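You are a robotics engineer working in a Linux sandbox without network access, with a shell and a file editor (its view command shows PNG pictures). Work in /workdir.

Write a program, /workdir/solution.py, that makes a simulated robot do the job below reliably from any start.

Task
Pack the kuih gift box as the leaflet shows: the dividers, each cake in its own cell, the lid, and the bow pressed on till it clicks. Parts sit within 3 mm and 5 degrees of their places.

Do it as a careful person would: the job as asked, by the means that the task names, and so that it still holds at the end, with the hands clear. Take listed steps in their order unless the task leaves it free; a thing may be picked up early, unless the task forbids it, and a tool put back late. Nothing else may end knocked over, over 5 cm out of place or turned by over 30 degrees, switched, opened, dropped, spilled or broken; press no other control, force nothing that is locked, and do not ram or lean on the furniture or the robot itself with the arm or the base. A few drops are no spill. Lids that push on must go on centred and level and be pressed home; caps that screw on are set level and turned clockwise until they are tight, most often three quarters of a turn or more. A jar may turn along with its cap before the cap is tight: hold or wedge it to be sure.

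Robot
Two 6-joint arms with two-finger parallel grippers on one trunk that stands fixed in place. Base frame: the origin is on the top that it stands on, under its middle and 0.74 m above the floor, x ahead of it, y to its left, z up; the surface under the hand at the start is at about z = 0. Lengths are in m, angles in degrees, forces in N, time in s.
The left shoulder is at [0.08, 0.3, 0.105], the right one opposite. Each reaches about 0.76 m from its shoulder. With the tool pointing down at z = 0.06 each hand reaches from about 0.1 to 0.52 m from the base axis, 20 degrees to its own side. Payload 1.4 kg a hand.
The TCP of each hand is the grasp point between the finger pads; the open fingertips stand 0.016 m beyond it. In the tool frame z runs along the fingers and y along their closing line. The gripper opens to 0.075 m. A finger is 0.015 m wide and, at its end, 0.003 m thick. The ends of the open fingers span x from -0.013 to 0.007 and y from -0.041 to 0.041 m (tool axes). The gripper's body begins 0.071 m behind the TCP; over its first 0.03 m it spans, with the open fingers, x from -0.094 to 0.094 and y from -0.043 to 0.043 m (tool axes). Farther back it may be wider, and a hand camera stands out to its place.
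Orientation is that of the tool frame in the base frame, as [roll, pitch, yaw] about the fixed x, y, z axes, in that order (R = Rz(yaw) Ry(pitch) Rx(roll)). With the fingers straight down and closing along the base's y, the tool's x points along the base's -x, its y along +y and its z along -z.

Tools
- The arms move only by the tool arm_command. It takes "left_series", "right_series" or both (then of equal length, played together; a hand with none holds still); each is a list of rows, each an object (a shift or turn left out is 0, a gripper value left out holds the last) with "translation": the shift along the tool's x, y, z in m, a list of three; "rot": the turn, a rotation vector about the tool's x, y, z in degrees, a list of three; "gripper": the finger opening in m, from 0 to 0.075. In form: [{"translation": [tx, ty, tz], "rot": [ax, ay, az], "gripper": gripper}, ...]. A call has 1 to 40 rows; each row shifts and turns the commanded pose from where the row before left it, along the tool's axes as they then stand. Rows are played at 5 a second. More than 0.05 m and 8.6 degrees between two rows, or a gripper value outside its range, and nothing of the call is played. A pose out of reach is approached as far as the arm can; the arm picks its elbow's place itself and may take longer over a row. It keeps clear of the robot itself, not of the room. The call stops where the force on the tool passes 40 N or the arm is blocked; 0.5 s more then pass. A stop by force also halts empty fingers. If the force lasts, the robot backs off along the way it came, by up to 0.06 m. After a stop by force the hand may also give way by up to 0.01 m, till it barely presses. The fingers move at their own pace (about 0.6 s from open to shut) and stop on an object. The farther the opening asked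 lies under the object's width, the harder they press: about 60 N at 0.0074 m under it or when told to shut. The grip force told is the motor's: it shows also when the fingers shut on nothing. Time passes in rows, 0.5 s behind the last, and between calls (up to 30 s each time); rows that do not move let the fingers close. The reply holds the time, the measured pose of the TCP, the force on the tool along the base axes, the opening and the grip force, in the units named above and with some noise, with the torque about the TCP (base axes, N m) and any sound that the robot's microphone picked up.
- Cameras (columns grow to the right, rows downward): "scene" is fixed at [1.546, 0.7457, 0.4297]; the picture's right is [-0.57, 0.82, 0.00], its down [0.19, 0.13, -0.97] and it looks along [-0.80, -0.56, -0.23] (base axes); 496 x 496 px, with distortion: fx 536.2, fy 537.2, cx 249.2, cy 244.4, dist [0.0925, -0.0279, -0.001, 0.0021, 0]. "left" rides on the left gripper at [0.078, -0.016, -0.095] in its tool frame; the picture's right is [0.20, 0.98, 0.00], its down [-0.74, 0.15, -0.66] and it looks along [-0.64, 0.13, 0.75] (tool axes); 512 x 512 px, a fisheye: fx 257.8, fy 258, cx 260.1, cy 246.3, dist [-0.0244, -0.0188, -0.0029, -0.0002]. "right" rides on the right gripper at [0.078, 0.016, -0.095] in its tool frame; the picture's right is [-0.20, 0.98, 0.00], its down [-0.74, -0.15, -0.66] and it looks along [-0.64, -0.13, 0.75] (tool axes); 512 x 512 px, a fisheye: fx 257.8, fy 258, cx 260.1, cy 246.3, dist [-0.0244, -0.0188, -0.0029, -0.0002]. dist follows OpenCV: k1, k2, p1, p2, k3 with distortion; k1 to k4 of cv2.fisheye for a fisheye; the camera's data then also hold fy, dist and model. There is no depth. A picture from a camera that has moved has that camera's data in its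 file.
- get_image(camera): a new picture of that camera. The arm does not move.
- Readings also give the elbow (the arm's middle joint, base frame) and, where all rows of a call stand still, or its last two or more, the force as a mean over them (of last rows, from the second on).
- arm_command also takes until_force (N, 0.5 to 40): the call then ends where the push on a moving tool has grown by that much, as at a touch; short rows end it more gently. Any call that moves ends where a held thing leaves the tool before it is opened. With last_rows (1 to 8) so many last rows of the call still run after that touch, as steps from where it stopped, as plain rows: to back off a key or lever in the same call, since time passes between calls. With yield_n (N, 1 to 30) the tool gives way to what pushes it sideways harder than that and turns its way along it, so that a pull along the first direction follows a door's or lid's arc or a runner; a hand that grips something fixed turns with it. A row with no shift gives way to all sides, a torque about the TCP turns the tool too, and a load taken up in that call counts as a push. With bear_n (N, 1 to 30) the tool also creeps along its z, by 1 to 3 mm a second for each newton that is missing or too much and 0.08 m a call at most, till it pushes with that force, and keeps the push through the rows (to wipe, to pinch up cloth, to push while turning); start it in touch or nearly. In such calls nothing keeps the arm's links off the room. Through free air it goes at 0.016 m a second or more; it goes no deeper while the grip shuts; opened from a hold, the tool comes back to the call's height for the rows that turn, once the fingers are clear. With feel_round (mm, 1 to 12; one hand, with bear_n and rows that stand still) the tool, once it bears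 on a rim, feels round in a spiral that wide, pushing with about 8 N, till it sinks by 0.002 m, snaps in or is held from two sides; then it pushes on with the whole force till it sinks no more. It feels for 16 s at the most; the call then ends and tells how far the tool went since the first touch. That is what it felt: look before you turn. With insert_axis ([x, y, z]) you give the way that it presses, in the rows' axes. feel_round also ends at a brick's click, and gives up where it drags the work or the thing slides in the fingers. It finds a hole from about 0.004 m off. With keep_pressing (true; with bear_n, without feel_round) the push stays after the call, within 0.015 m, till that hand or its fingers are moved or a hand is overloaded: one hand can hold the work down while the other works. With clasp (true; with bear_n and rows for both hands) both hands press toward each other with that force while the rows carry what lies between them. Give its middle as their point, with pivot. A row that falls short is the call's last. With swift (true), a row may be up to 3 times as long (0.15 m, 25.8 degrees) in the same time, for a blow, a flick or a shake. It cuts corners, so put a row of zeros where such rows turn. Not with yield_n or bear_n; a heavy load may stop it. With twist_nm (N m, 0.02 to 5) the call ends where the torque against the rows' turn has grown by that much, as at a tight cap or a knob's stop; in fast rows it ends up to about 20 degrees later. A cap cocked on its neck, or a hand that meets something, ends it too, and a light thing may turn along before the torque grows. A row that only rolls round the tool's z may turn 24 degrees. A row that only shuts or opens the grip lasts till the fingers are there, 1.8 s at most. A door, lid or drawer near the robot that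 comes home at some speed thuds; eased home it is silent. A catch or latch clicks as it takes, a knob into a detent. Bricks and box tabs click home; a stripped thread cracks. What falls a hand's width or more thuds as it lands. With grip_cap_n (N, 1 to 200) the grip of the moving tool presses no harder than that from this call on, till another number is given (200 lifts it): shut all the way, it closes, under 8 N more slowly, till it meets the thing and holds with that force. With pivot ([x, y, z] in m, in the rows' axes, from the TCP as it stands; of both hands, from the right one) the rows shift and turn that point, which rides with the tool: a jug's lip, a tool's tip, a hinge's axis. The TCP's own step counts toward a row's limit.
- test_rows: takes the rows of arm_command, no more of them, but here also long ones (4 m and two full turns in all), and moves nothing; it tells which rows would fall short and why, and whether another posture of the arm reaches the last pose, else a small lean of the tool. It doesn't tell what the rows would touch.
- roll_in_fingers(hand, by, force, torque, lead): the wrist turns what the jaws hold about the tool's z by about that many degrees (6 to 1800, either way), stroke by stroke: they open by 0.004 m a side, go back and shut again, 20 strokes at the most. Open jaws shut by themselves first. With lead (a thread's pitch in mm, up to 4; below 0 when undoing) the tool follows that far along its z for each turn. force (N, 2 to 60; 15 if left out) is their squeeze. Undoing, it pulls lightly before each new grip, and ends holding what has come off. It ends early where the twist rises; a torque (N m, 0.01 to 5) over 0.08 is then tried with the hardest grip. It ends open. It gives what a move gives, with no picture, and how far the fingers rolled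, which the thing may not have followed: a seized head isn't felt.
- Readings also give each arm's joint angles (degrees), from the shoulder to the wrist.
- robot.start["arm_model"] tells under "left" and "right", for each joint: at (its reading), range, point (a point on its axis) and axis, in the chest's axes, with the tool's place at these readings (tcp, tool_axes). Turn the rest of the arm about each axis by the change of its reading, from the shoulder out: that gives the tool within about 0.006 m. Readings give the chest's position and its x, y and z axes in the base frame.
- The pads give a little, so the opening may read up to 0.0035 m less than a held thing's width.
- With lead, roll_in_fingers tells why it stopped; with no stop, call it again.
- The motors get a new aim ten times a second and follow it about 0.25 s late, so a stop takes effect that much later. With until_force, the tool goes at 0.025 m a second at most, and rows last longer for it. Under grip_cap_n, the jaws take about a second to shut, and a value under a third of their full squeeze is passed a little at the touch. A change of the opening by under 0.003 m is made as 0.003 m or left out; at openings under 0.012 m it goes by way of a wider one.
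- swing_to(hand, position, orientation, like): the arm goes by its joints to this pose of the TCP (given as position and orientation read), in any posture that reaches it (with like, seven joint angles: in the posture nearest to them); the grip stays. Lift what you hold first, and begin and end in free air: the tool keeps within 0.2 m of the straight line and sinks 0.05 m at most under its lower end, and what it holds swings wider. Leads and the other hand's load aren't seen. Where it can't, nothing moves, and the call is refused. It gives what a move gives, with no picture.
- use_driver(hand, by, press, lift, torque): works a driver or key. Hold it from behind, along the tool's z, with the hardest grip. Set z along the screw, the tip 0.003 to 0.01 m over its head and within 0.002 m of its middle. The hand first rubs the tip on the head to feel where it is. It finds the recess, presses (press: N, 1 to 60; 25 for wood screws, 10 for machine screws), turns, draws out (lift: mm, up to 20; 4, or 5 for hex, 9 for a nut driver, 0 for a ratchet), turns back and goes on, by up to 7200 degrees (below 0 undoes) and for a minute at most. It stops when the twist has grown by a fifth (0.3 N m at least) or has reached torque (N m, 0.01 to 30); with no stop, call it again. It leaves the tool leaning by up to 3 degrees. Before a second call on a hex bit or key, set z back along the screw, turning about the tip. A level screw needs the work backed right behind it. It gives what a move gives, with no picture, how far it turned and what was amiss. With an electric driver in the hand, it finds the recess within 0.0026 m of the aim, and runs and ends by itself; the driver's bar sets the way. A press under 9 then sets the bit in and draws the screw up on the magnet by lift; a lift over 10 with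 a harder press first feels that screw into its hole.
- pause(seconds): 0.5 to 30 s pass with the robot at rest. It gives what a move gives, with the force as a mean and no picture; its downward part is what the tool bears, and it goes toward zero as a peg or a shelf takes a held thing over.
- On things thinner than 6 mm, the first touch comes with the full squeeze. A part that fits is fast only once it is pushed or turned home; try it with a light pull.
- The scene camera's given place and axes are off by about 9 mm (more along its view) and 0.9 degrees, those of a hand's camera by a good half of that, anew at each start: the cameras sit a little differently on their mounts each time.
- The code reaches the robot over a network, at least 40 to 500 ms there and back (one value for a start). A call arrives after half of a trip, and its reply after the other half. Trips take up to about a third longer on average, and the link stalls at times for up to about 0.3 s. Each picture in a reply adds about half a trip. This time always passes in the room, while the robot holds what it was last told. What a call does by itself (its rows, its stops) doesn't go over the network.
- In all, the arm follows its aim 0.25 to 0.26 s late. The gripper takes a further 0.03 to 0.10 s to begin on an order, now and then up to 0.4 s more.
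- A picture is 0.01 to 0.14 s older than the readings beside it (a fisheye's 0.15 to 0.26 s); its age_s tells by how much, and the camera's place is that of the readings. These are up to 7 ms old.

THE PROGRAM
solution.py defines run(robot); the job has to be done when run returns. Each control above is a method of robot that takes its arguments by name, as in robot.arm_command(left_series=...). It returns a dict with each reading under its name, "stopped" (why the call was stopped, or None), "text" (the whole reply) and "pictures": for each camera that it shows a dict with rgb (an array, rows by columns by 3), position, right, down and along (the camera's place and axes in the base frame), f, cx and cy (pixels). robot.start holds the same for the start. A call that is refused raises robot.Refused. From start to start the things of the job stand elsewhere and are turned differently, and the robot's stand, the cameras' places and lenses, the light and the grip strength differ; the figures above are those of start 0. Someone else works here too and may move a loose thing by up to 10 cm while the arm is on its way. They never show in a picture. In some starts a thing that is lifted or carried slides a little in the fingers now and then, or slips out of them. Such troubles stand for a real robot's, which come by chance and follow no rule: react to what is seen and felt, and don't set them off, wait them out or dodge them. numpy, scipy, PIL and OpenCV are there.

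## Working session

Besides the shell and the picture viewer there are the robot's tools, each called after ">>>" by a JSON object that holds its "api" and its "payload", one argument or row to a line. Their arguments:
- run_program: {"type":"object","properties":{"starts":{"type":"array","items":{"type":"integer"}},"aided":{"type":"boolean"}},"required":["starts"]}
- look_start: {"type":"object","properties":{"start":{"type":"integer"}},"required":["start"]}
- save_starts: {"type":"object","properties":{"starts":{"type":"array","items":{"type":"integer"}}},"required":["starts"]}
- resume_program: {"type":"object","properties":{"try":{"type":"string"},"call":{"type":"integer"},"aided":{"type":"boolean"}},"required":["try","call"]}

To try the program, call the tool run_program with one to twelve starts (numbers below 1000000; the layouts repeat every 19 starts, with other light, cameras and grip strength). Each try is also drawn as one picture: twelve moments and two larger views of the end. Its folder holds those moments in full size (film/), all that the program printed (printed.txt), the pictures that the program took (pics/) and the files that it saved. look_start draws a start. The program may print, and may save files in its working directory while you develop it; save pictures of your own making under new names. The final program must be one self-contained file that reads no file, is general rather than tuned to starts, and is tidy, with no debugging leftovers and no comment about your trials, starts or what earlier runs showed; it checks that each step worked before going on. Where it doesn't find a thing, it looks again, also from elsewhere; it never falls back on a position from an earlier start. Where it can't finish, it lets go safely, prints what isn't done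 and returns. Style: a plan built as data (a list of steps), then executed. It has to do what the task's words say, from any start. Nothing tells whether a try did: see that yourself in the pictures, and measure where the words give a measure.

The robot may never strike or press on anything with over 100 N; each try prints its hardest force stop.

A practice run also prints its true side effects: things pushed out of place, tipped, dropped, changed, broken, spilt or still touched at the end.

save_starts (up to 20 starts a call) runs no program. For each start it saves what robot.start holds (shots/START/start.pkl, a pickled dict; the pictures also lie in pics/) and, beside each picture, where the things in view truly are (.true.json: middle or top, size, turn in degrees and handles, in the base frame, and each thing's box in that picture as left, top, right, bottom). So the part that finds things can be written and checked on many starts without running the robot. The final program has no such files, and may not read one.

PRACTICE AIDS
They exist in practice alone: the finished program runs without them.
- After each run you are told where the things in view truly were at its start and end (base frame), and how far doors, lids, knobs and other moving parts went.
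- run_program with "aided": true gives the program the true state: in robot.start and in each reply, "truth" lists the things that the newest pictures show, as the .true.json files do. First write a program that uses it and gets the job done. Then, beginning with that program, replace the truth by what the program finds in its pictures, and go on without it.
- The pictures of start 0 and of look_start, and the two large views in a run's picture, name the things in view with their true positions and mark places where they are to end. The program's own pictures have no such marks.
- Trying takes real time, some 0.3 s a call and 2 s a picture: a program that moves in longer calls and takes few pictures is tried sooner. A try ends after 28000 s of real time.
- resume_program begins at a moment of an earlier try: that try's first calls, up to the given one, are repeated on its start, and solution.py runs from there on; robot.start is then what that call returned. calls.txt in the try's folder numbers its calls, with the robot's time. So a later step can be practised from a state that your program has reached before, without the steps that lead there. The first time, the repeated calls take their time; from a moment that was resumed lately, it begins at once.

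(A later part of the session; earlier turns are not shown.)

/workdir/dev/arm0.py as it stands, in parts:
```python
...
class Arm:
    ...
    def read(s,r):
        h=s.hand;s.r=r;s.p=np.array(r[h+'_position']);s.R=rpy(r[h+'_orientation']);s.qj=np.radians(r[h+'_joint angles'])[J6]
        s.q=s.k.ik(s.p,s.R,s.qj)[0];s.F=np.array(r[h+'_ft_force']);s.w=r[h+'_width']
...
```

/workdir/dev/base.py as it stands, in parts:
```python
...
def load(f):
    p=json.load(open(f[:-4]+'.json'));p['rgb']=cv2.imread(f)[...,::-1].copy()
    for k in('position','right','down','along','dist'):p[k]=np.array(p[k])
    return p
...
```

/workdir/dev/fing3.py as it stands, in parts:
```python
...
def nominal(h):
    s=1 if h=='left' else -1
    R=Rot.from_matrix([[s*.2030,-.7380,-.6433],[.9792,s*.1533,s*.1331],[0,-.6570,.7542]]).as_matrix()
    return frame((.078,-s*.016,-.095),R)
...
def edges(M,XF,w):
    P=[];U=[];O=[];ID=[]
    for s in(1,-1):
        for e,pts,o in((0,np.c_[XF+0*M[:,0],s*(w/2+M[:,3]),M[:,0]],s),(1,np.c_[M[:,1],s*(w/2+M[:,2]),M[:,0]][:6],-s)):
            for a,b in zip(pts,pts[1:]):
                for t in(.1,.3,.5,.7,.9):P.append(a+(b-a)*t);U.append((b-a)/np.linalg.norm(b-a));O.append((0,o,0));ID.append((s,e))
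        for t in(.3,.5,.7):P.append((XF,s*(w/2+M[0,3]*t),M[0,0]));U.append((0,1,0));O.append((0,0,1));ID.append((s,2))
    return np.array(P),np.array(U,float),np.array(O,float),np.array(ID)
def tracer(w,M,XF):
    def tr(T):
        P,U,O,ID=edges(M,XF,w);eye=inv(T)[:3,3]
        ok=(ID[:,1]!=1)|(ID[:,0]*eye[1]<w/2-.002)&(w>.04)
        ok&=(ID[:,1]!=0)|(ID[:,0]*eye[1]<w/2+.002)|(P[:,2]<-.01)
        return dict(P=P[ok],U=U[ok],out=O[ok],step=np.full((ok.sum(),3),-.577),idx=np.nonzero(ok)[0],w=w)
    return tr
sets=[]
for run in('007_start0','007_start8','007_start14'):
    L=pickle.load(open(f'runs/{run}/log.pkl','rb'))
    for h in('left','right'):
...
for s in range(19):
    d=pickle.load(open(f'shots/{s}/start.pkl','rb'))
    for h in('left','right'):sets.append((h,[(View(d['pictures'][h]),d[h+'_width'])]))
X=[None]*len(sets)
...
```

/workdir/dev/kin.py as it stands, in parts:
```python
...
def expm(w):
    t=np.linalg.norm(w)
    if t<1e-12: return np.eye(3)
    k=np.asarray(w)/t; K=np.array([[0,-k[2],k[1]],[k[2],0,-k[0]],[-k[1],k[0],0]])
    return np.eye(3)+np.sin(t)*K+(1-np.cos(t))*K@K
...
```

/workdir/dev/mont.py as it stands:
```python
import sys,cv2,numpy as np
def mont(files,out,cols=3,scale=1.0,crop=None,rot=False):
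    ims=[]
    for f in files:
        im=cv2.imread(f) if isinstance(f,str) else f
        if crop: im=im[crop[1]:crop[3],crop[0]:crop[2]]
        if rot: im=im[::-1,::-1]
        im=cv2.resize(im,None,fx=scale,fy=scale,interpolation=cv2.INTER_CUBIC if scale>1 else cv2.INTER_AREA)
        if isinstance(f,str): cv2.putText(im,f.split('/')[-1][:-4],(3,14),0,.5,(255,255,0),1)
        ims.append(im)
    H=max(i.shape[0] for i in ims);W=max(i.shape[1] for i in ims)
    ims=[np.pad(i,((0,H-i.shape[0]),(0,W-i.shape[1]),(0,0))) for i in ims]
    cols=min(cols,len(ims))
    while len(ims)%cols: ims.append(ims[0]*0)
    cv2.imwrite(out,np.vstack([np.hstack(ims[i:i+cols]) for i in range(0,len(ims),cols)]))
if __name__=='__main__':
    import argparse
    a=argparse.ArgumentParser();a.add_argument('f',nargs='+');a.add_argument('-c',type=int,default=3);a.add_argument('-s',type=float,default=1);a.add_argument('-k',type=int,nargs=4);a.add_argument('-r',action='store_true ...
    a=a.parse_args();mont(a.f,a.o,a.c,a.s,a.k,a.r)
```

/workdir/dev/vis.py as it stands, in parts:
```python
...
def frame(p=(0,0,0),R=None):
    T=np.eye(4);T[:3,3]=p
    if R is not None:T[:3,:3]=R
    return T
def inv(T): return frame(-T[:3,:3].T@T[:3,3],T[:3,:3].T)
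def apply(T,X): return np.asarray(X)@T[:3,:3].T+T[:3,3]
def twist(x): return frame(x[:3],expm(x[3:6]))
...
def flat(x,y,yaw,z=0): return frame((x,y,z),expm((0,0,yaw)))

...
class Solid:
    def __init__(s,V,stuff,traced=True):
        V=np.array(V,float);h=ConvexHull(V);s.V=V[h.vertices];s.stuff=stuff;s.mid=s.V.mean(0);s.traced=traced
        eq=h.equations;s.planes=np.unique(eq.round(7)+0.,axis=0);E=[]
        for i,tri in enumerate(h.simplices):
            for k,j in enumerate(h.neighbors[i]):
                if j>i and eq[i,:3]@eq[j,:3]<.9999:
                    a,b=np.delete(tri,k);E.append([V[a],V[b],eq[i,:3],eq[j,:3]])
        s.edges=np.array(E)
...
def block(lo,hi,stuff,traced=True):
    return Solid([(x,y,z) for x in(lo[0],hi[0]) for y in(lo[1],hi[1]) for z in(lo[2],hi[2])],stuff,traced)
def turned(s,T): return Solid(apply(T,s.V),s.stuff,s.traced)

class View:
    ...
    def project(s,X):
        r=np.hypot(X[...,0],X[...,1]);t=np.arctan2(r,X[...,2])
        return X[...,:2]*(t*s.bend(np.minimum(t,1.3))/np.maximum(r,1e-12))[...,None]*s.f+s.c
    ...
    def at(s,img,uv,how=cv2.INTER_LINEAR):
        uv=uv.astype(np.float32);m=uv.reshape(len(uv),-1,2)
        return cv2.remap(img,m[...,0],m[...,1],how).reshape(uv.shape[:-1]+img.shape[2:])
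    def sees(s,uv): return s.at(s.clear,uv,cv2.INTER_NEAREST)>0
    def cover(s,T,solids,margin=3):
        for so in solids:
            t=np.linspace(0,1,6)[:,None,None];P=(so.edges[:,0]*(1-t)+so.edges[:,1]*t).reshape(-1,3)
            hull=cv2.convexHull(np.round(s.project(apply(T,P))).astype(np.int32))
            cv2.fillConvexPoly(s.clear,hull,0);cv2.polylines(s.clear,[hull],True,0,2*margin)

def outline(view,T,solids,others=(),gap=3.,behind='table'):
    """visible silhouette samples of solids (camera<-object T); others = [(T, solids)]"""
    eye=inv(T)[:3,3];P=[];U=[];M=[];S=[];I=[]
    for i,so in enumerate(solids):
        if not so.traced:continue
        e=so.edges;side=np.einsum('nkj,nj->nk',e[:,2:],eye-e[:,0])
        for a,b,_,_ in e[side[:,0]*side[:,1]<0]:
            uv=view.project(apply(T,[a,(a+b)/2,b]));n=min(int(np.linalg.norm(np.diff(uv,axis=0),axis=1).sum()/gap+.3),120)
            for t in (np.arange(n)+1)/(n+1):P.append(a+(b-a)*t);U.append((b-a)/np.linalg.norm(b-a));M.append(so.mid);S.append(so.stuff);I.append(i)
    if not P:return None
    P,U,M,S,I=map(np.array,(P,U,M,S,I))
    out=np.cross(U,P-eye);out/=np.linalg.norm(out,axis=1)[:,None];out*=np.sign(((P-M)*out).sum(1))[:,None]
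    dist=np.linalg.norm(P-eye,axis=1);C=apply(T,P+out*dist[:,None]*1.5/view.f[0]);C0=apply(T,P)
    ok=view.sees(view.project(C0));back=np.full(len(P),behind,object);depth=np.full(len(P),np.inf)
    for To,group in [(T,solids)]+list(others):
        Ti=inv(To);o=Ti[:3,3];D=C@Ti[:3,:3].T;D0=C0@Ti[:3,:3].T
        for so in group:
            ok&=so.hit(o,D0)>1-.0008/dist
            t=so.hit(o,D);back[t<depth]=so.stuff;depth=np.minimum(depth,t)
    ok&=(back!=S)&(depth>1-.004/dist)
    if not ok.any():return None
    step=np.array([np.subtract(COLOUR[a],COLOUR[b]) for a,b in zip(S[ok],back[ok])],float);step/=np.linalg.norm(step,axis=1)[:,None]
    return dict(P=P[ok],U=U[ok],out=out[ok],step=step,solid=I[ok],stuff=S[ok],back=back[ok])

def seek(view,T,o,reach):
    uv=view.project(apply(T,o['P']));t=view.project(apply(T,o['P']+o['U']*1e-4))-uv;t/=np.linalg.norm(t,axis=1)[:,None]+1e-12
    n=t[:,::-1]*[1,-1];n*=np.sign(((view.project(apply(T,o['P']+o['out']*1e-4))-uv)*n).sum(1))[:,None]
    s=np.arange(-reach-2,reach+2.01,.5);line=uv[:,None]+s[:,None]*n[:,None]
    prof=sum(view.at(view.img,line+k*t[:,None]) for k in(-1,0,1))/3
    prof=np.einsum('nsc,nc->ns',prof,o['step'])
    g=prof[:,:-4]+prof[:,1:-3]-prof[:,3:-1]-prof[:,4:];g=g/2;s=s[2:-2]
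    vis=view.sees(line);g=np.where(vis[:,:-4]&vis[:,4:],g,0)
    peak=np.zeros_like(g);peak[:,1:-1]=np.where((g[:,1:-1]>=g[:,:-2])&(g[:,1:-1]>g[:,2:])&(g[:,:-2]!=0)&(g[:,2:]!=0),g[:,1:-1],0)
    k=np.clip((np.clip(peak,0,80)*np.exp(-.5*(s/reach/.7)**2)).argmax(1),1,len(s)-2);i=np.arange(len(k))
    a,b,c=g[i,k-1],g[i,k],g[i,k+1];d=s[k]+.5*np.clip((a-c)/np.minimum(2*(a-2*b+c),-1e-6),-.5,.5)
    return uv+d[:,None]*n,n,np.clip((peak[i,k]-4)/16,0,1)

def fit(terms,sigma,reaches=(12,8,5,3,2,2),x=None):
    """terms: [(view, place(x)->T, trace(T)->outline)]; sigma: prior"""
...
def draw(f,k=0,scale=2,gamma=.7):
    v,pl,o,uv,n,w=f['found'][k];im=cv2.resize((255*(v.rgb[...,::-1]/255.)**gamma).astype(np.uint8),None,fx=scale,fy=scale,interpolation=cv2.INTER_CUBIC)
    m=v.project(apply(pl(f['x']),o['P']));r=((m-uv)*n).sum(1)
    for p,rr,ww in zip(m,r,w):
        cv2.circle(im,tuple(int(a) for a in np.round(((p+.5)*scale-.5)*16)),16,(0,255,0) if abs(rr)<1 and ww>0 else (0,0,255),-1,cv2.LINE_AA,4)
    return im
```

View /workdir/dev/v.png

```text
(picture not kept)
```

```bash
cd /workdir; cat > dev/fing4.py <<'E'
import sys,pickle; sys.path.insert(0,'/workdir/dev')
exec(open('dev/fing3.py').read().split('sets=[]')[0])
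M=np.array([[16,-3.8,0,2.5],[10,-13,0,3.7],[2,-22,0,5.],[-7,-30.8,.6,6.5],[-14,-37.5,1.1,8.5],[-26,-49,2,13.5],[-38,-60,2.5,18.5],[-47,-66,2.5,22]])*1e-3
sets=[]
for run in('007_start0','007_start8','007_start14'):
    L=pickle.load(open(f'runs/{run}/log.pkl','rb'))
    for h in('left','right'):
        v=[(View(x['pic']),x['w']) for x in L if x['tag']=='finger' and x['hand']==h and x['w']>.01]
        if v:sets.append((h,v))
X=[None]*len(sets)
PL=lambda h:lambda x:inv(frame(x[:3])@nominal(h)@frame(R=expm(x[3:])))
for it in range(5):
    F=[]
    for i,(h,vs) in enumerate(sets):
        f=fit([(v,PL(h),tracer(w,M,XF)) for v,w in vs],[.004]*3+[.006]*3,(25,18,12,8,5) if it==0 else (5,4) if it<3 else (3,2),X[i]);F.append(f);X[i]=f['x']
    def unpack(z):
        m=M.copy();m[:6,1]+=z[:6];m[:6,2]+=z[6:12];m[:,3]+=z[12:20];return m
    def res(z):
        m=unpack(z);R=[z[:20]*100];E={w:edges(m,XF,w)[0] for h,vs in sets for v,w in vs}
        for i in range(len(sets)):
            x=X[i]+z[20+6*i:26+6*i];R.append(x/([.004]*3+[.006]*3))
            for v,pl,o,uv,n,w in F[i]['found']:
                R.append(((v.project(apply(pl(x),E[o['w']][o['idx']]))-uv)*n).sum(1)*np.sqrt(w))
        return np.concatenate(R)
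    z=least_squares(res,np.zeros(20+6*len(sets)),loss='soft_l1' if it<2 else 'cauchy',f_scale=.5,x_scale=1e-3,max_nfev=15).x;M=unpack(z)
    for i in range(len(sets)):X[i]=X[i]+z[20+6*i:26+6*i]
print(M*1e3)
for i in range(5):print(X[i]*1e3,F[i]['share'],F[i]['rms'])
A=[]
for s in range(19):
    d=pickle.load(open(f'shots/{s}/start.pkl','rb'))
    for h in('left','right'):
        f=fit([(View(d['pictures'][h]),PL(h),tracer(d[h+'_width'],M,XF))],[.004]*3+[.006]*3,(25,18,12,8,5,3,2,2))
        if f['share']>.7:A.append(f['x'])
A=np.array(A)*1e3;print(len(A),A.mean(0),A.std(0))
mont([draw(F[0],0)[380:800,150:900],draw(F[0],3)[380:800,150:900],draw(F[2],2)[380:800,150:900],draw(F[1],1)[380:800,150:900]],'dev/v.png',2,.8)
E
time python3 dev/fing4.py
```

```text
[[ 16.  -12.5   0.2   2.7]
 [ 10.  -18.    0.2   3.8]
 [  2.  -25.    0.2   5.3]
 [ -7.  -33.6   0.8   6.7]
 [-14.  -39.7   1.2   8.7]
 [-26.  -51.1   2.   13.8]
 [-38.  -60.    2.5  18.7]
 [-47.  -66.    2.5  22.5]]
[ 2.1 -0.6 -7.5  9.3 -0.1 -1.9] 0.9948320413436692 0.2328688222528901
[-8.2  2.   0.5  0.2  0.3 -5.2] 0.9675675675675676 0.1833986485902798
[-1.2 -9.1  3.3 -5.9  7.   5.3] 0.9971014492753624 0.33726885762742354
[-3.7  4.8 -2.3  2.9  1.  -4.5] 0.979328165374677 0.22132760686667818
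[-3.9  0.  -4.2  9.6  5.1 -0.5] 0.7545219638242894 0.3280317471748674
15 [-3.6  0.2 -1.2 -0.7  0.  -0. ] [2.7 3.3 2.7 0.9 1.  0.8]
real	0m48.684s
user	0m51.026s
sys	0m0.582s
```

View /workdir/dev/v.png

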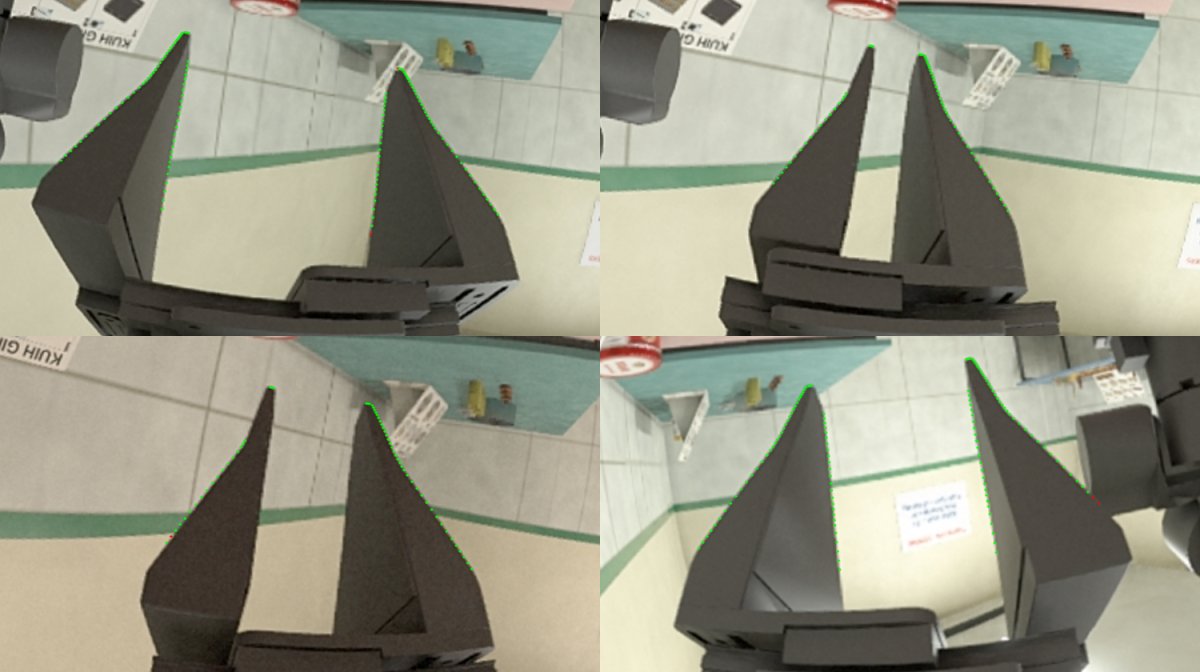

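```bash
cd /workdir; cat > dev/models.py <<'E'
from vis import *
def nominal(h):
    s=1 if h=='left' else -1
    return frame((.078,-s*.016,-.095),Rot.from_matrix([[s*.2030,-.7380,-.6433],[.9792,s*.1533,s*.1331],[0,-.6570,.7542]]).as_matrix())
FINGER=np.array([[16,-6,.2,2.7],[10,-15,.2,3.8],[2,-22,.2,5.3],[-7,-30.6,.8,6.7],[-14,-36.7,1.2,8.7],[-26,-48.1,2,13.8],[-38,-57,2.5,18.7],[-47,-63,2.5,22.5],[-70,-80,2.5,24]])*1e-3;XF=.002
def finger_outline(w,T):
    eye=inv(T)[:3,3];P=[];U=[];O=[];M=FINGER
    for s in(1,-1):
        lines=[(np.c_[XF+0*M[:,0],s*(w/2+M[:,3]),M[:,0]][0 if s*eye[1]<w/2+.002 else 4:8],(0,s,0)),(np.array([(XF,s*(w/2+.0005),M[0,0]),(XF,s*(w/2+.0022),M[0,0])]),(0,0,1))]
        if w>.025 and s*eye[1]<w/2-.002:lines.append((np.c_[M[:,1],s*(w/2+M[:,2]),M[:,0]][1:6],(0,-s,0)))
        for pts,o in lines:
            for a,b in zip(pts,pts[1:]):
                for t in(.1,.3,.5,.7,.9):P.append(a+(b-a)*t);U.append((b-a)/np.linalg.norm(b-a));O.append(o)
    return dict(P=np.array(P),U=np.array(U),out=np.array(O,float),step=np.full((len(P),3),-.577))
def hand_solids(w):
    S=[block((-.095,-.07,-.11),(.003,.07,-.062),'hand'),block((-.075,-.032,-.22),(-.012,.032,-.11),'hand')]
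    for s in(1,-1):
        for i,j in((0,3),(3,8)):
            S.append(Solid([(x,s*(w/2+y),z) for z,xb,ti,to in FINGER[i:j+1] for x,y in((XF,0),(xb,0),(XF,to),(xb*.5,to))],'hand'))
    return S
def mount_fit(h,vs):
    pl=lambda x:inv(frame(x[:3])@nominal(h)@frame(R=expm(x[3:])))
    f=fit([(v,pl,lambda T,w=w:finger_outline(w,T)) for v,w in vs],[.004]*3+[.006]*3,(28,20,14,10,8,6,5,4,3,2))
    return inv(pl(f['x'])),f
def box_solids(ribs=False,g=.002,t=.002,d=.005,top=.03):
    S=[block((-.09,-.09,0),(.09,.09,.003),'box',False)]
    for k in range(4):
        T=flat(0,0,k*np.pi/2);S.append(turned(block((.09,-.093,0),(.093,.093,.038),'box'),T))
        if ribs:
            for y in(-.03,.03):
                for s in(-1,1):S.append(turned(Solid([(x,y+s*a,z) for x in(.09,.09-d) for a,z in((g,.003),(g+t,.003),(g,top-.004),(g+t,top))],'rib'),T))
    return S
E
cat > dev/box1.py <<'E'
import sys,pickle; sys.path.insert(0,'/workdir/dev')
from models import *
from mont import mont
np.set_printoptions(precision=1,suppress=True,linewidth=200)
OUT=[];ims=[];B=[block((-.093,-.093,0),(.093,.093,.038),'box')]
for run in('007_start0','007_start8','007_start14'):
    L=pickle.load(open(f'runs/{run}/log.pkl','rb'))
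    for h in('left','right'):
        vs=[(View(x['pic']),x['w']) for x in L if x['tag']=='finger' and x['hand']==h and x['w']>.01]
        if not vs:continue
        Mt,f=mount_fit(h,vs);print(run,h,f['x']*1e3,f['share'])
        for x in L:
            if x['tag']!='box' or x['hand']!=h:continue
            v=View(x['pic']);v.cover(inv(Mt),hand_solids(x['w']))
            b=[t for t in x['truth'] if t['name']=='gift box']
            if not b:continue
            b=b[0];Tb=flat(*b['centre'][:2],np.radians(b['yaw']));Tr=frame(x['p'],x['R'])
            pl=lambda z:inv(Tr@twist(z)@Mt)@Tb
            f=fit([(v,pl,lambda T:outline(v,T,B))],[.01]*3+[.05]*3,(40,30,20,14,10,7,5,3,2,2))
            z=f['x'];sd=np.sqrt(np.diag(np.linalg.inv(f['H']+np.eye(6))))
            if len(OUT)%8==0:print('  ',np.degrees(x['q']).round(),z[:3]*1e3,np.degrees(z[3:]),'%.2f %.2f'%(f['share'],f['rms']),sd*1e3)
            OUT.append(dict(run=run,h=h,q=x['q'],qc=x['qc'],Tr=Tr,Mt=Mt,Tb=Tb,Tcb=pl(z),z=z,H=f['H'],share=f['share'],told=v.told,pic=x['pic']))
            if len(OUT)%20==3:ims.append(draw(f))
pickle.dump(OUT,open('dev/box1.pkl','wb'));print(np.sort([o['share'] for o in OUT])[::6]*100)
mont(ims[:6],'dev/v.png',3,.6)
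E
time python3 dev/box1.py
```

```text
007_start0 left [ 5.4 -0.6 -6.5  2.8 -0.1 -0.9] 0.9975
   [ 39.  39.  65.  54.  76. -51.] [-1.  -3.7 -4. ] [-2.1 -0.6  2. ] 0.91 0.34 [0.9 0.6 0.6 6.2 8.7 5.1]
   [24.  6. 94. 41. 82. 48.] [  7.1  -2.8 -10.9] [ 2.4 -1.3  1.8] 0.97 0.21 [ 3.1  2.   1.   8.9 14.3  7.3]
   [43. 22. 59. 88. 89. -6.] [ 6.2 -6.7 -5.1] [-0.2 -2.8  1.5] 1.00 0.30 [ 3.1  5.7  4.2 24.6 13.8  9.8]
   [ 51.  21.  93.  54. 114. -63.] [-2.  -4.  -8.1] [-2.7 -0.9  0.3] 0.98 0.17 [ 1.8  0.8  1.7  6.6 13.4  4.7]
007_start0 right [-5.1  2.1  0.4 -0.3  0.  -3.5] 0.968421052631579
   [  30.   17.   95.   37.   62. -105.] [-1.1 -0.  -6.3] [ 1.1  1.2 -0.2] 0.94 0.25 [ 1.7  1.5  0.7 10.5 10.4  4.8]
   [25. 43. 24. 87. 82. -8.] [ 0.4  2.1 -3.8] [ 0.9 -0.7  0.5] 0.85 0.32 [ 4.   3.7  1.5 17.2 16.9  7.8]
   [ 43.  19.  74.  56. 107. -15.] [-2.5  4.9 -8. ] [ 1.3 -0.4  0.9] 0.84 0.31 [ 2.2  3.1  1.1 14.5 10.8  6.3]
007_start8 left [ 1.6 -8.4  2.6 -0.2  1.5  3.2] 0.9944444444444445
   [-29.   2. 106.  64.  72. -21.] [ 7.1  5.9 -7.5] [ 1.8 -2.4 -1.9] 0.74 0.16 [ 4.   5.7  2.3 37.  30.2 13.2]
   [-18. -25. 104.  80.  92. -15.] [ 3.2 -0.7 -2.5] [ 0.1  0.5 -1.2] 0.57 0.21 [ 22.5  21.4  24.5 121.6  90.7  41.2]
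   [ 31. -14.  99.  87. 112.  18.] [  7.5 -10.1  -5.9] [ 1.1 -0.4 -2.7] 0.98 0.26 [ 3.7  2.4  1.9 10.3 17.4  6.5]
007_start14 left [-0.6  4.8 -2.1  1.1  0.6 -3.1] 0.9714285714285714
   [ 39.  33.  75.  49.  76. -51.] [17.   3.6 -0.2] [1.8 2.8 1.9] 0.95 0.27 [0.4 0.8 0.5 7.5 4.5 3.4]
   [ 23.   1. 100.  41.  82.  47.] [8.4 8.4 1.9] [-3.   0.8  2.5] 0.81 0.30 [ 2.1  3.4  1.3 14.8  9.4  6.8]
   [ 40.  46.  36.  84.  81. -17.] [10.4  4.4  0.5] [-1.4  3.4  2.3] 0.94 0.30 [ 2.1  1.1  1.2  7.9 15.5  5.2]
   [45. 64. 17. 80. 64.  9.] [3.6 0.8 2.5] [0.3 0.6 1.2] 0.52 0.48 [ 24.1  13.7  77.6 293.2  93.   37.2]
007_start14 right [-0.5  0.5 -3.1  1.5  2.2  0.4] 0.7825
   [  8. -11. 106.  59.  56. -75.] [-0.7  0.7  0.4] [-0.5  0.2  0.4] 0.39 0.43 [ 7.5 19.2 13.6 70.9 32.8 25.7]
   [ -1. -16.  95.  78.  52. -66.] [-2.1 -0.6 -0. ] [ 0.3 -0.9 -0.2] 0.34 0.53 [ 22.   39.4  14.2 101.9  65.3  32.7]
   [ 10. -16.  91.  56.  72.  -7.] [-0.9  2.1  0.5] [-0.9 -0.4  0.3] 0.29 0.58 [103.   58.9  31.5 154.1 208.5 197.2]
[ 16.1  30.   34.8  40.4  52.2  68.9  79.2  80.7  81.5  83.4  85.3  87.1  88.   90.6  92.   93.5  94.6  96.4  97.7  99.   99.5 100. ]
real	0m8.199s
user	0m7.715s
sys	0m0.429s
```

View /workdir/dev/v.png

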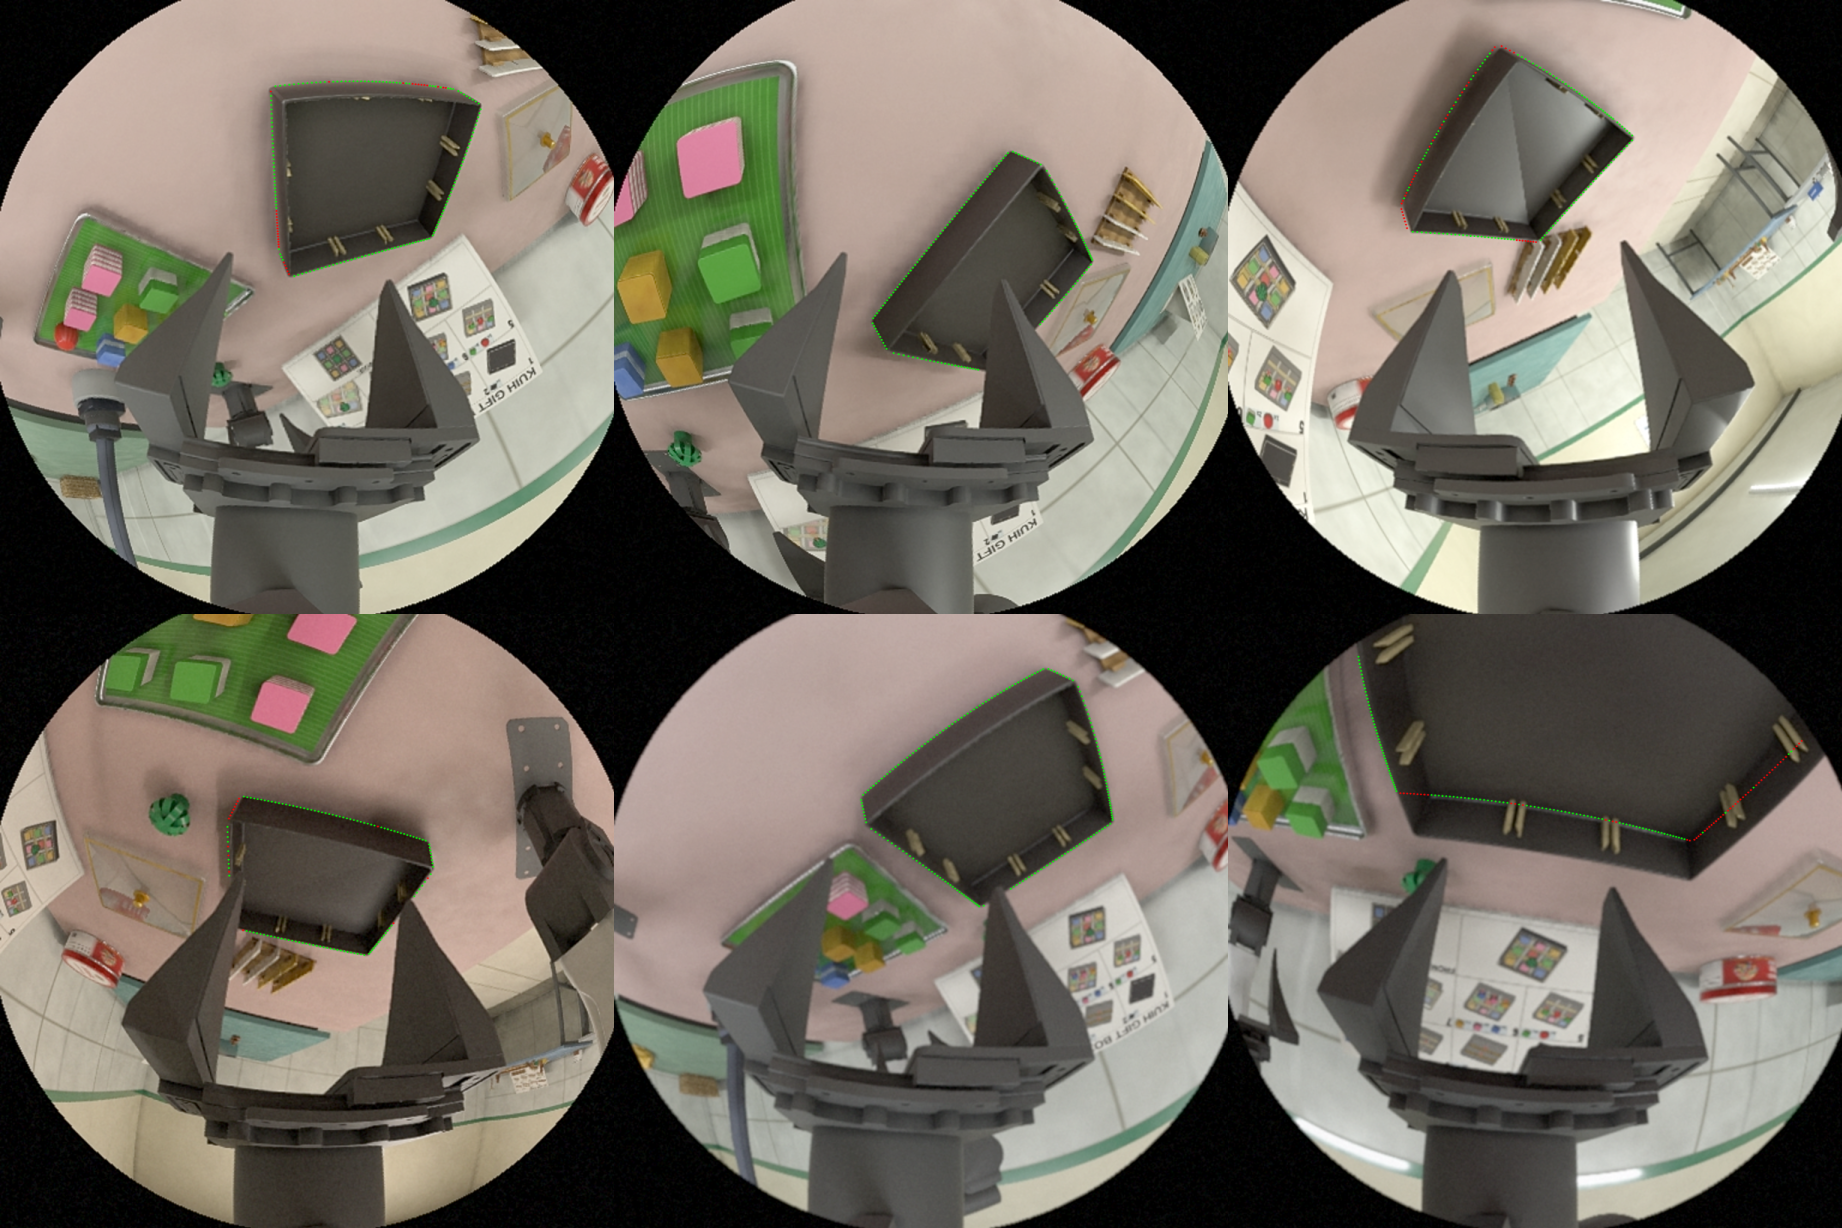

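```bash
cd /workdir; cat > dev/rect.py <<'E'
from vis import *
def ortho(v,T,o,ax,ay,W,H,res=1e-4,grid=.005):
    x=np.arange(-W/2,W/2,res);y=np.arange(-H/2,H/2,res)
    X=np.array(o)+x[None,:,None]*np.array(ax)-y[:,None,None]*np.array(ay)
    im=v.at(v.rgb,v.project(apply(T,X)),cv2.INTER_CUBIC)[...,::-1]
    im=(255*(im/255.)**.7).astype(np.uint8)
    if grid:
        for gx in np.arange(-20,21)*grid:
            for gy in np.arange(-20,21)*grid:
                cv2.circle(im,(int((gx+W/2)/res),int((gy+H/2)/res)),3 if gx==gy==0 else 1,(255,255,0),-1)
    return im
E
python3 - <<'E'
import sys,pickle; sys.path.insert(0,'/workdir/dev')
from models import *
from rect import ortho
from mont import mont
O=[o for o in pickle.load(open('dev/box1.pkl','rb')) if o['share']>.88 and o['run']!='007_start8']
C=[];D=[]
for o in O:
    for k in range(4):
        for y in(-.03,.03):
            T=o['Tcb']@flat(0,0,k*np.pi/2);e=inv(T)[:3,3]-[.087,y,.02];d=np.linalg.norm(e);v=View(o['pic']);v.cover(inv(o['Mt']),hand_solids(.075))
            if not v.sees(v.project(apply(T,[[.087,y,.02]])))[0]:continue
            C.append((d/max(-e[0]/d,.01)**2*(1+8*abs(e[1])/d),v,T,y));D.append((d/max(e[2]/d,.01)**4*(1+3*abs(e[1])/d)*(9 if e[0]>0 else 1),v,T,y))
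C.sort(key=lambda c:c[0]);D.sort(key=lambda c:c[0])
mont([ortho(v,T,(.085,y,.02),(0,1,0),(0,0,1),.03,.045) for _,v,T,y in C[:5]]+[ortho(v,T,(.085,y,.028),(0,1,0),(1,0,0),.03,.045) for _,v,T,y in D[:5]],'dev/v.png',5)
for _,v,T,y in C[:5]+D[:5]:print((inv(T)[:3,3]-[.085,y,.02]).round(3))
E
```

```text
[-0.155 -0.007  0.12 ]
[-0.208  0.016  0.11 ]
[-0.197 -0.019  0.106]
[-0.245 -0.003  0.198]
[-0.247 -0.003  0.199]
[-0.048 -0.04   0.12 ]
[0.001 0.092 0.195]
[0.001 0.093 0.194]
[0.001 0.093 0.194]
[-0.011 -0.108  0.207]
```

View /workdir/dev/v.png

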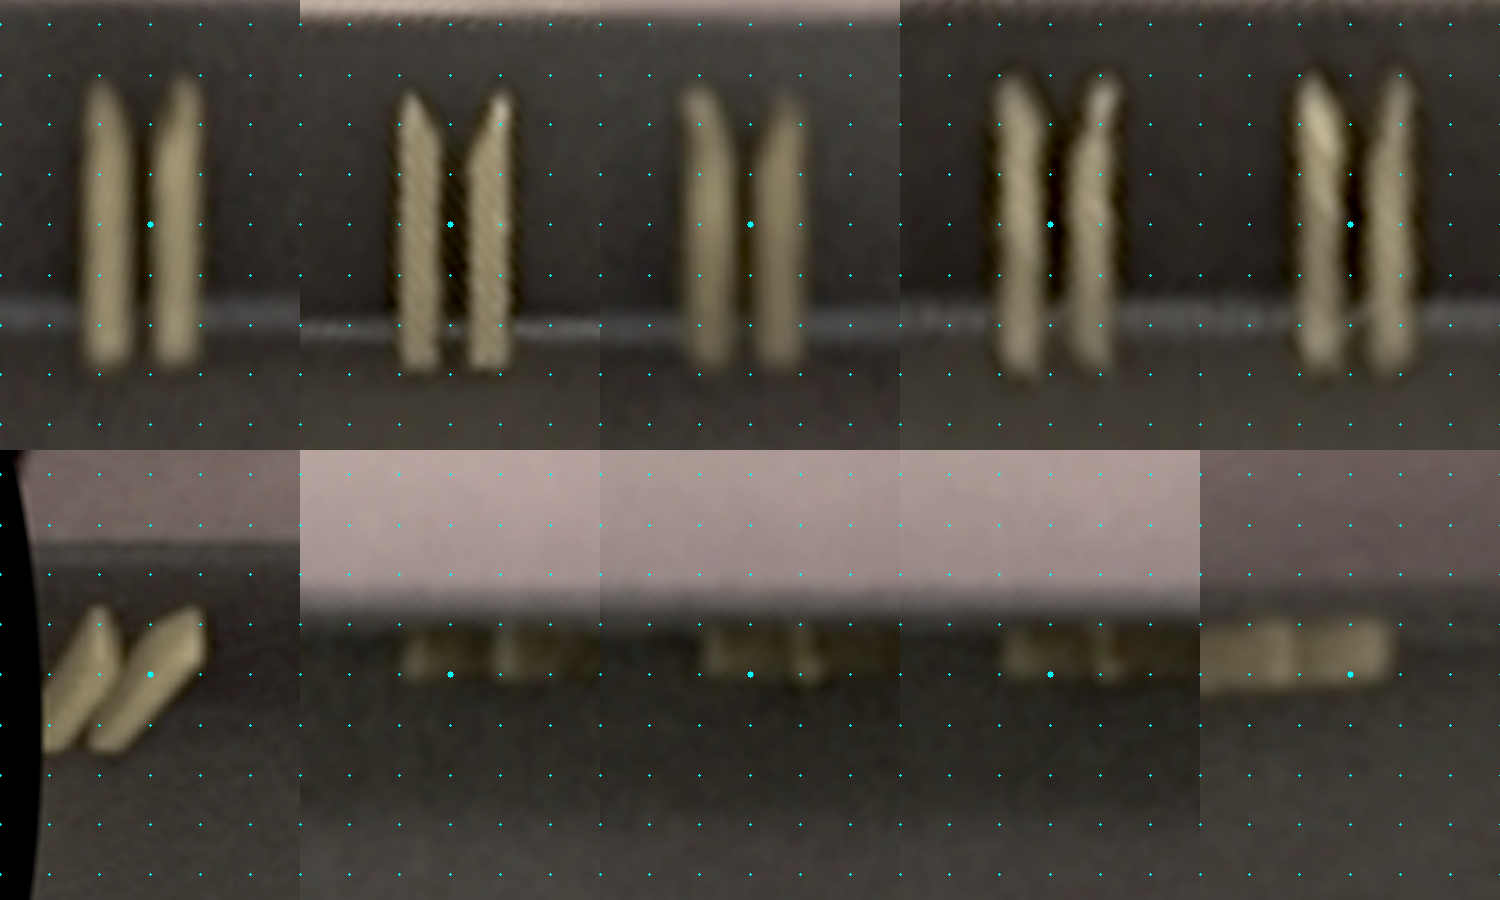

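```bash
cd /workdir; python3 - <<'E'
import re
s=open('dev/vis.py').read()
s=s.replace("V=np.array(V,float);h=ConvexHull(V);","V=np.array(V,float);s.raw=V;h=ConvexHull(V);")
s=s.replace("Solid(apply(T,s.V),s.stuff,s.traced)","Solid(apply(T,s.raw),s.stuff,s.traced)")
s=s.replace("S=[];I=[]\n","S=[];I=[];AB=[]\n").replace("I.append(i)\n","I.append(i);AB.append((*a,*b,t))\n").replace("solid=I[ok],","solid=I[ok],ab=np.array(AB)[ok],")
a=s.index("    s=np.arange(-reach-2");b=s.index("    peak=np.zeros_like(g)")
s=s[:a]+'''    m=max(4,int(reach*.7));s=np.arange(-2*reach-m,2*reach+m+1)/2;line=uv[:,None]+s[:,None]*n[:,None]
    prof=sum(view.at(view.img,line+k*t[:,None]) for k in(-1,0,1))/3
    prof=np.einsum('nsc,nc->ns',prof,o['step'])
    c=np.pad(prof.cumsum(1),((0,0),(1,0)));h=m if reach>4 else 2;k=np.arange(m,len(s)-m)
    g=(c[:,k]-c[:,k-h]-c[:,k+h+1]+c[:,k+1])/h*(1 if reach>4 else 1.3);s=s[k]
    vis=view.sees(line);g=np.where(vis[:,k-h]&vis[:,k+h],g,0)
'''+s[b:]
open('dev/vis.py','w').write(s)
E
cat > dev/geo.py <<'E'
from vis import *
def geofit(items,build,g0,rounds=3,gsig=.003,reaches=(3,2,2),sig=[.003]*3+[.02]*3,verbose=True):
    """items: [[view,T,others]], build(g)->solids. refines T in place, returns g (last elt extra: bright bias px)"""
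    g=np.array(g0,float);bias=0
    for rd in range(rounds):
        S=build(g);Sp=[build(g+e*1e-5) for e in np.eye(len(g))];n=len(g)+1
        A=np.diag([gsig**-2]*len(g)+[1.]);b=np.r_[(g-g0)/gsig**2,0];sh=[]
        for it in items:
            v,T0,oth=it[:3];pl=lambda z:T0@twist(z)
            f=fit([(v,pl,lambda T:outline(v,T,S,oth))],sig,reaches)
            if f is None:continue
            it[1]=T=pl(f['x']);sh.append((f['share'],f['rms']));it[3:]=[f]
            _,_,o,uv,nn,w=f['found'][0]
            ia=[np.argmin(np.abs(S[i].raw-ab[:3]).sum(1)) for i,ab in zip(o['solid'],o['ab'])];ib=[np.argmin(np.abs(S[i].raw-ab[3:6]).sum(1)) for i,ab in zip(o['solid'],o['ab'])]
            pts=lambda S:np.array([S[i].raw[a]*(1-t)+S[i].raw[c]*t for i,a,c,t in zip(o['solid'],ia,ib,o['ab'][:,6])])
            res=lambda T,P:((v.project(apply(T,P))-uv)*nn).sum(1)
            P=pts(S);r=res(T,P);Jg=np.array([(res(T,pts(s))-r)/1e-5 for s in Sp]+[np.sign(o['step'].sum(1))]).T
            Jx=np.array([(res(T@twist(e*1e-6),P)-r)/1e-6 for e in np.eye(6)]).T
            W=w/(1+(r/.8)**2)**2/2.;Hx=Jx.T@(Jx*W[:,None])+np.diag(np.array(sig)**-2.);C=Jg.T@(Jx*W[:,None])
            A+=Jg.T@(Jg*W[:,None])-C@np.linalg.solve(Hx,C.T);b+=Jg.T@(W*r)-C@np.linalg.solve(Hx,Jx.T@(W*r))
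        d=-np.linalg.solve(A,b);g+=d[:-1]
        if verbose:print('geo',(g*1e3).round(2),'bias px %.2f'%d[-1],np.mean(sh,0).round(2))
    print(' sd',(np.sqrt(np.diag(np.linalg.inv(A)))[:-1]*1e3).round(2))
    return g
E
python3 dev/box1.py | tail -2; cat > dev/box2.py <<'E'
import sys,pickle; sys.path.insert(0,'/workdir/dev')
from models import *
from geo import geofit
np.set_printoptions(precision=2,suppress=True,linewidth=200)
def build(g):
    H,fl,xi,xr,gap,out,top,ch,yp,tw=g;S=[block((-xi,-xi,0),(xi,xi,fl),'box',False)]
    for k in range(4):
        T=flat(0,0,k*np.pi/2);S.append(turned(block((xi,-.093,0),(.093,.093,H),'box'),T))
        for y in(-yp,yp):
            for s in(-1,1):S.append(turned(Solid([(x,y+s*a,z) for x in(xi,xr) for a,z in((gap,fl),(out,fl),(gap,ch),(out,top),(tw,top))],'rib'),T))
    return S
for run in('007_start0','007_start14','007_start8'):
    O=[o for o in pickle.load(open('dev/box1.pkl','rb')) if o['share']>.75 and o['run']==run and np.linalg.norm(o['Tcb'][:3,3])<.3][:22];items=[]
    for o in O:
        v=View(o['pic']);v.cover(inv(o['Mt']),hand_solids(.075));items.append([v,o['Tcb'],()])
    print(run,len(items));geofit(items,build,np.array([38,4,90,85,1.9,5.2,30,25,30,4.6])*1e-3,3)
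E
time python3 dev/box2.py
```

```text
   [ 10. -16.  91.  56.  72.  -7.] [-0.4  2.2 -0.4] [-1.1 -0.2  0.1] 0.38 0.55 [ 51.4  17.4  15.8  48.1 142.1  46.6]
[ 19.4  34.3  38.   46.2  52.3  64.4  74.5  80.1  81.4  82.4  84.7  87.1  88.1  89.9  92.   93.5  94.7  96.4  96.9  98.7  99.4 100. ]
007_start0 19
geo [37.75  4.42 89.91 85.32  1.87  5.17 29.87 25.38 30.31  4.69] bias px 0.01 [0.72 0.36]
geo [37.52  4.9  89.77 85.53  1.9   5.12 29.58 25.86 30.54  4.63] bias px 0.03 [0.75 0.35]
geo [37.36  5.29 89.69 85.68  1.95  5.11 29.27 25.99 30.71  4.32] bias px 0.04 [0.78 0.35]
 sd [0.35 0.43 0.29 0.12 0.23 0.22 0.42 1.06 0.08 0.69]
007_start14 16
geo [37.26  4.03 89.84 85.15  1.99  5.24 29.48 25.53 30.32  4.49] bias px 0.04 [0.72 0.36]
geo [36.51  4.27 89.79 85.26  1.93  5.32 28.9  25.47 30.54  4.4 ] bias px -0.01 [0.76 0.36]
geo [35.96  4.33 89.74 85.35  1.94  5.32 28.42 25.18 30.66  4.27] bias px 0.03 [0.8  0.37]
 sd [0.44 0.5  0.31 0.12 0.18 0.17 0.49 0.81 0.08 0.62]
007_start8 18
geo [37.36  4.47 90.   85.37  1.95  5.07 29.36 24.76 30.36  4.45] bias px 0.08 [0.76 0.35]
geo [36.61  4.47 90.07 85.56  1.95  5.05 28.59 24.48 30.57  4.32] bias px 0.05 [0.82 0.36]
geo [36.03  4.21 90.12 85.65  2.04  4.98 27.94 24.13 30.68  4.32] bias px 0.13 [0.86 0.34]
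 sd [0.37 0.4  0.23 0.1  0.16 0.15 0.42 0.91 0.07 0.48]
real	0m13.711s
user	0m13.469s
sys	0m0.189s
```

```bash
cd /workdir; sed -i 's/\*1e-3,3)/*1e-3,12,sig=[.01]*3+[.1]*3)/' dev/box2.py; python3 dev/box2.py | awk 'NR%14==1||NR%14>11||NR%14==0||NR%14==7'
```

```text
007_start0 19
geo [37.06  5.17 86.97 85.96  2.19  4.91 28.33 26.26 30.76  4.  ] bias px 0.23 [0.85 0.34]
geo [36.9   4.75 86.29 86.14  2.19  4.94 29.86 24.9  30.83  4.85] bias px 0.22 [0.85 0.34]
geo [36.87  4.73 86.27 86.13  2.19  4.94 29.84 24.92 30.83  4.89] bias px 0.22 [0.84 0.34]
 sd [0.33 0.47 0.26 0.11 0.23 0.23 2.69 1.96 0.08 1.68]
007_start14 16
geo [34.06  2.81 87.14 85.62  2.58  4.8  26.09 23.43 30.72  4.51] bias px 0.45 [0.85 0.36]
geo [34.11  4.   86.19 85.7   3.3   4.14 29.61 23.99 30.59  6.13] bias px 0.70 [0.77 0.36]
geo [34.18  4.85 85.98 85.75  3.37  4.27 28.3  23.49 30.57  5.18] bias px 0.70 [0.79 0.38]
 sd [0.51 2.89 0.34 0.15 0.28 0.36 0.87 2.56 0.11 0.33]
007_start8 18
geo [35.65  4.15 87.22 85.85  2.69  4.39 26.6  23.31 30.68  4.57] bias px 0.51 [0.87 0.36]
geo [35.63  3.54 85.7  85.78  2.65  4.44 28.01 23.35 30.66  4.98] bias px 0.53 [0.87 0.35]
geo [35.68  3.38 85.86 85.57  2.67  4.43 27.73 22.83 30.66  4.61] bias px 0.59 [0.87 0.35]
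 sd [0.42 1.4  0.12 0.32 0.22 0.29 2.18 2.15 0.09 0.29]
```

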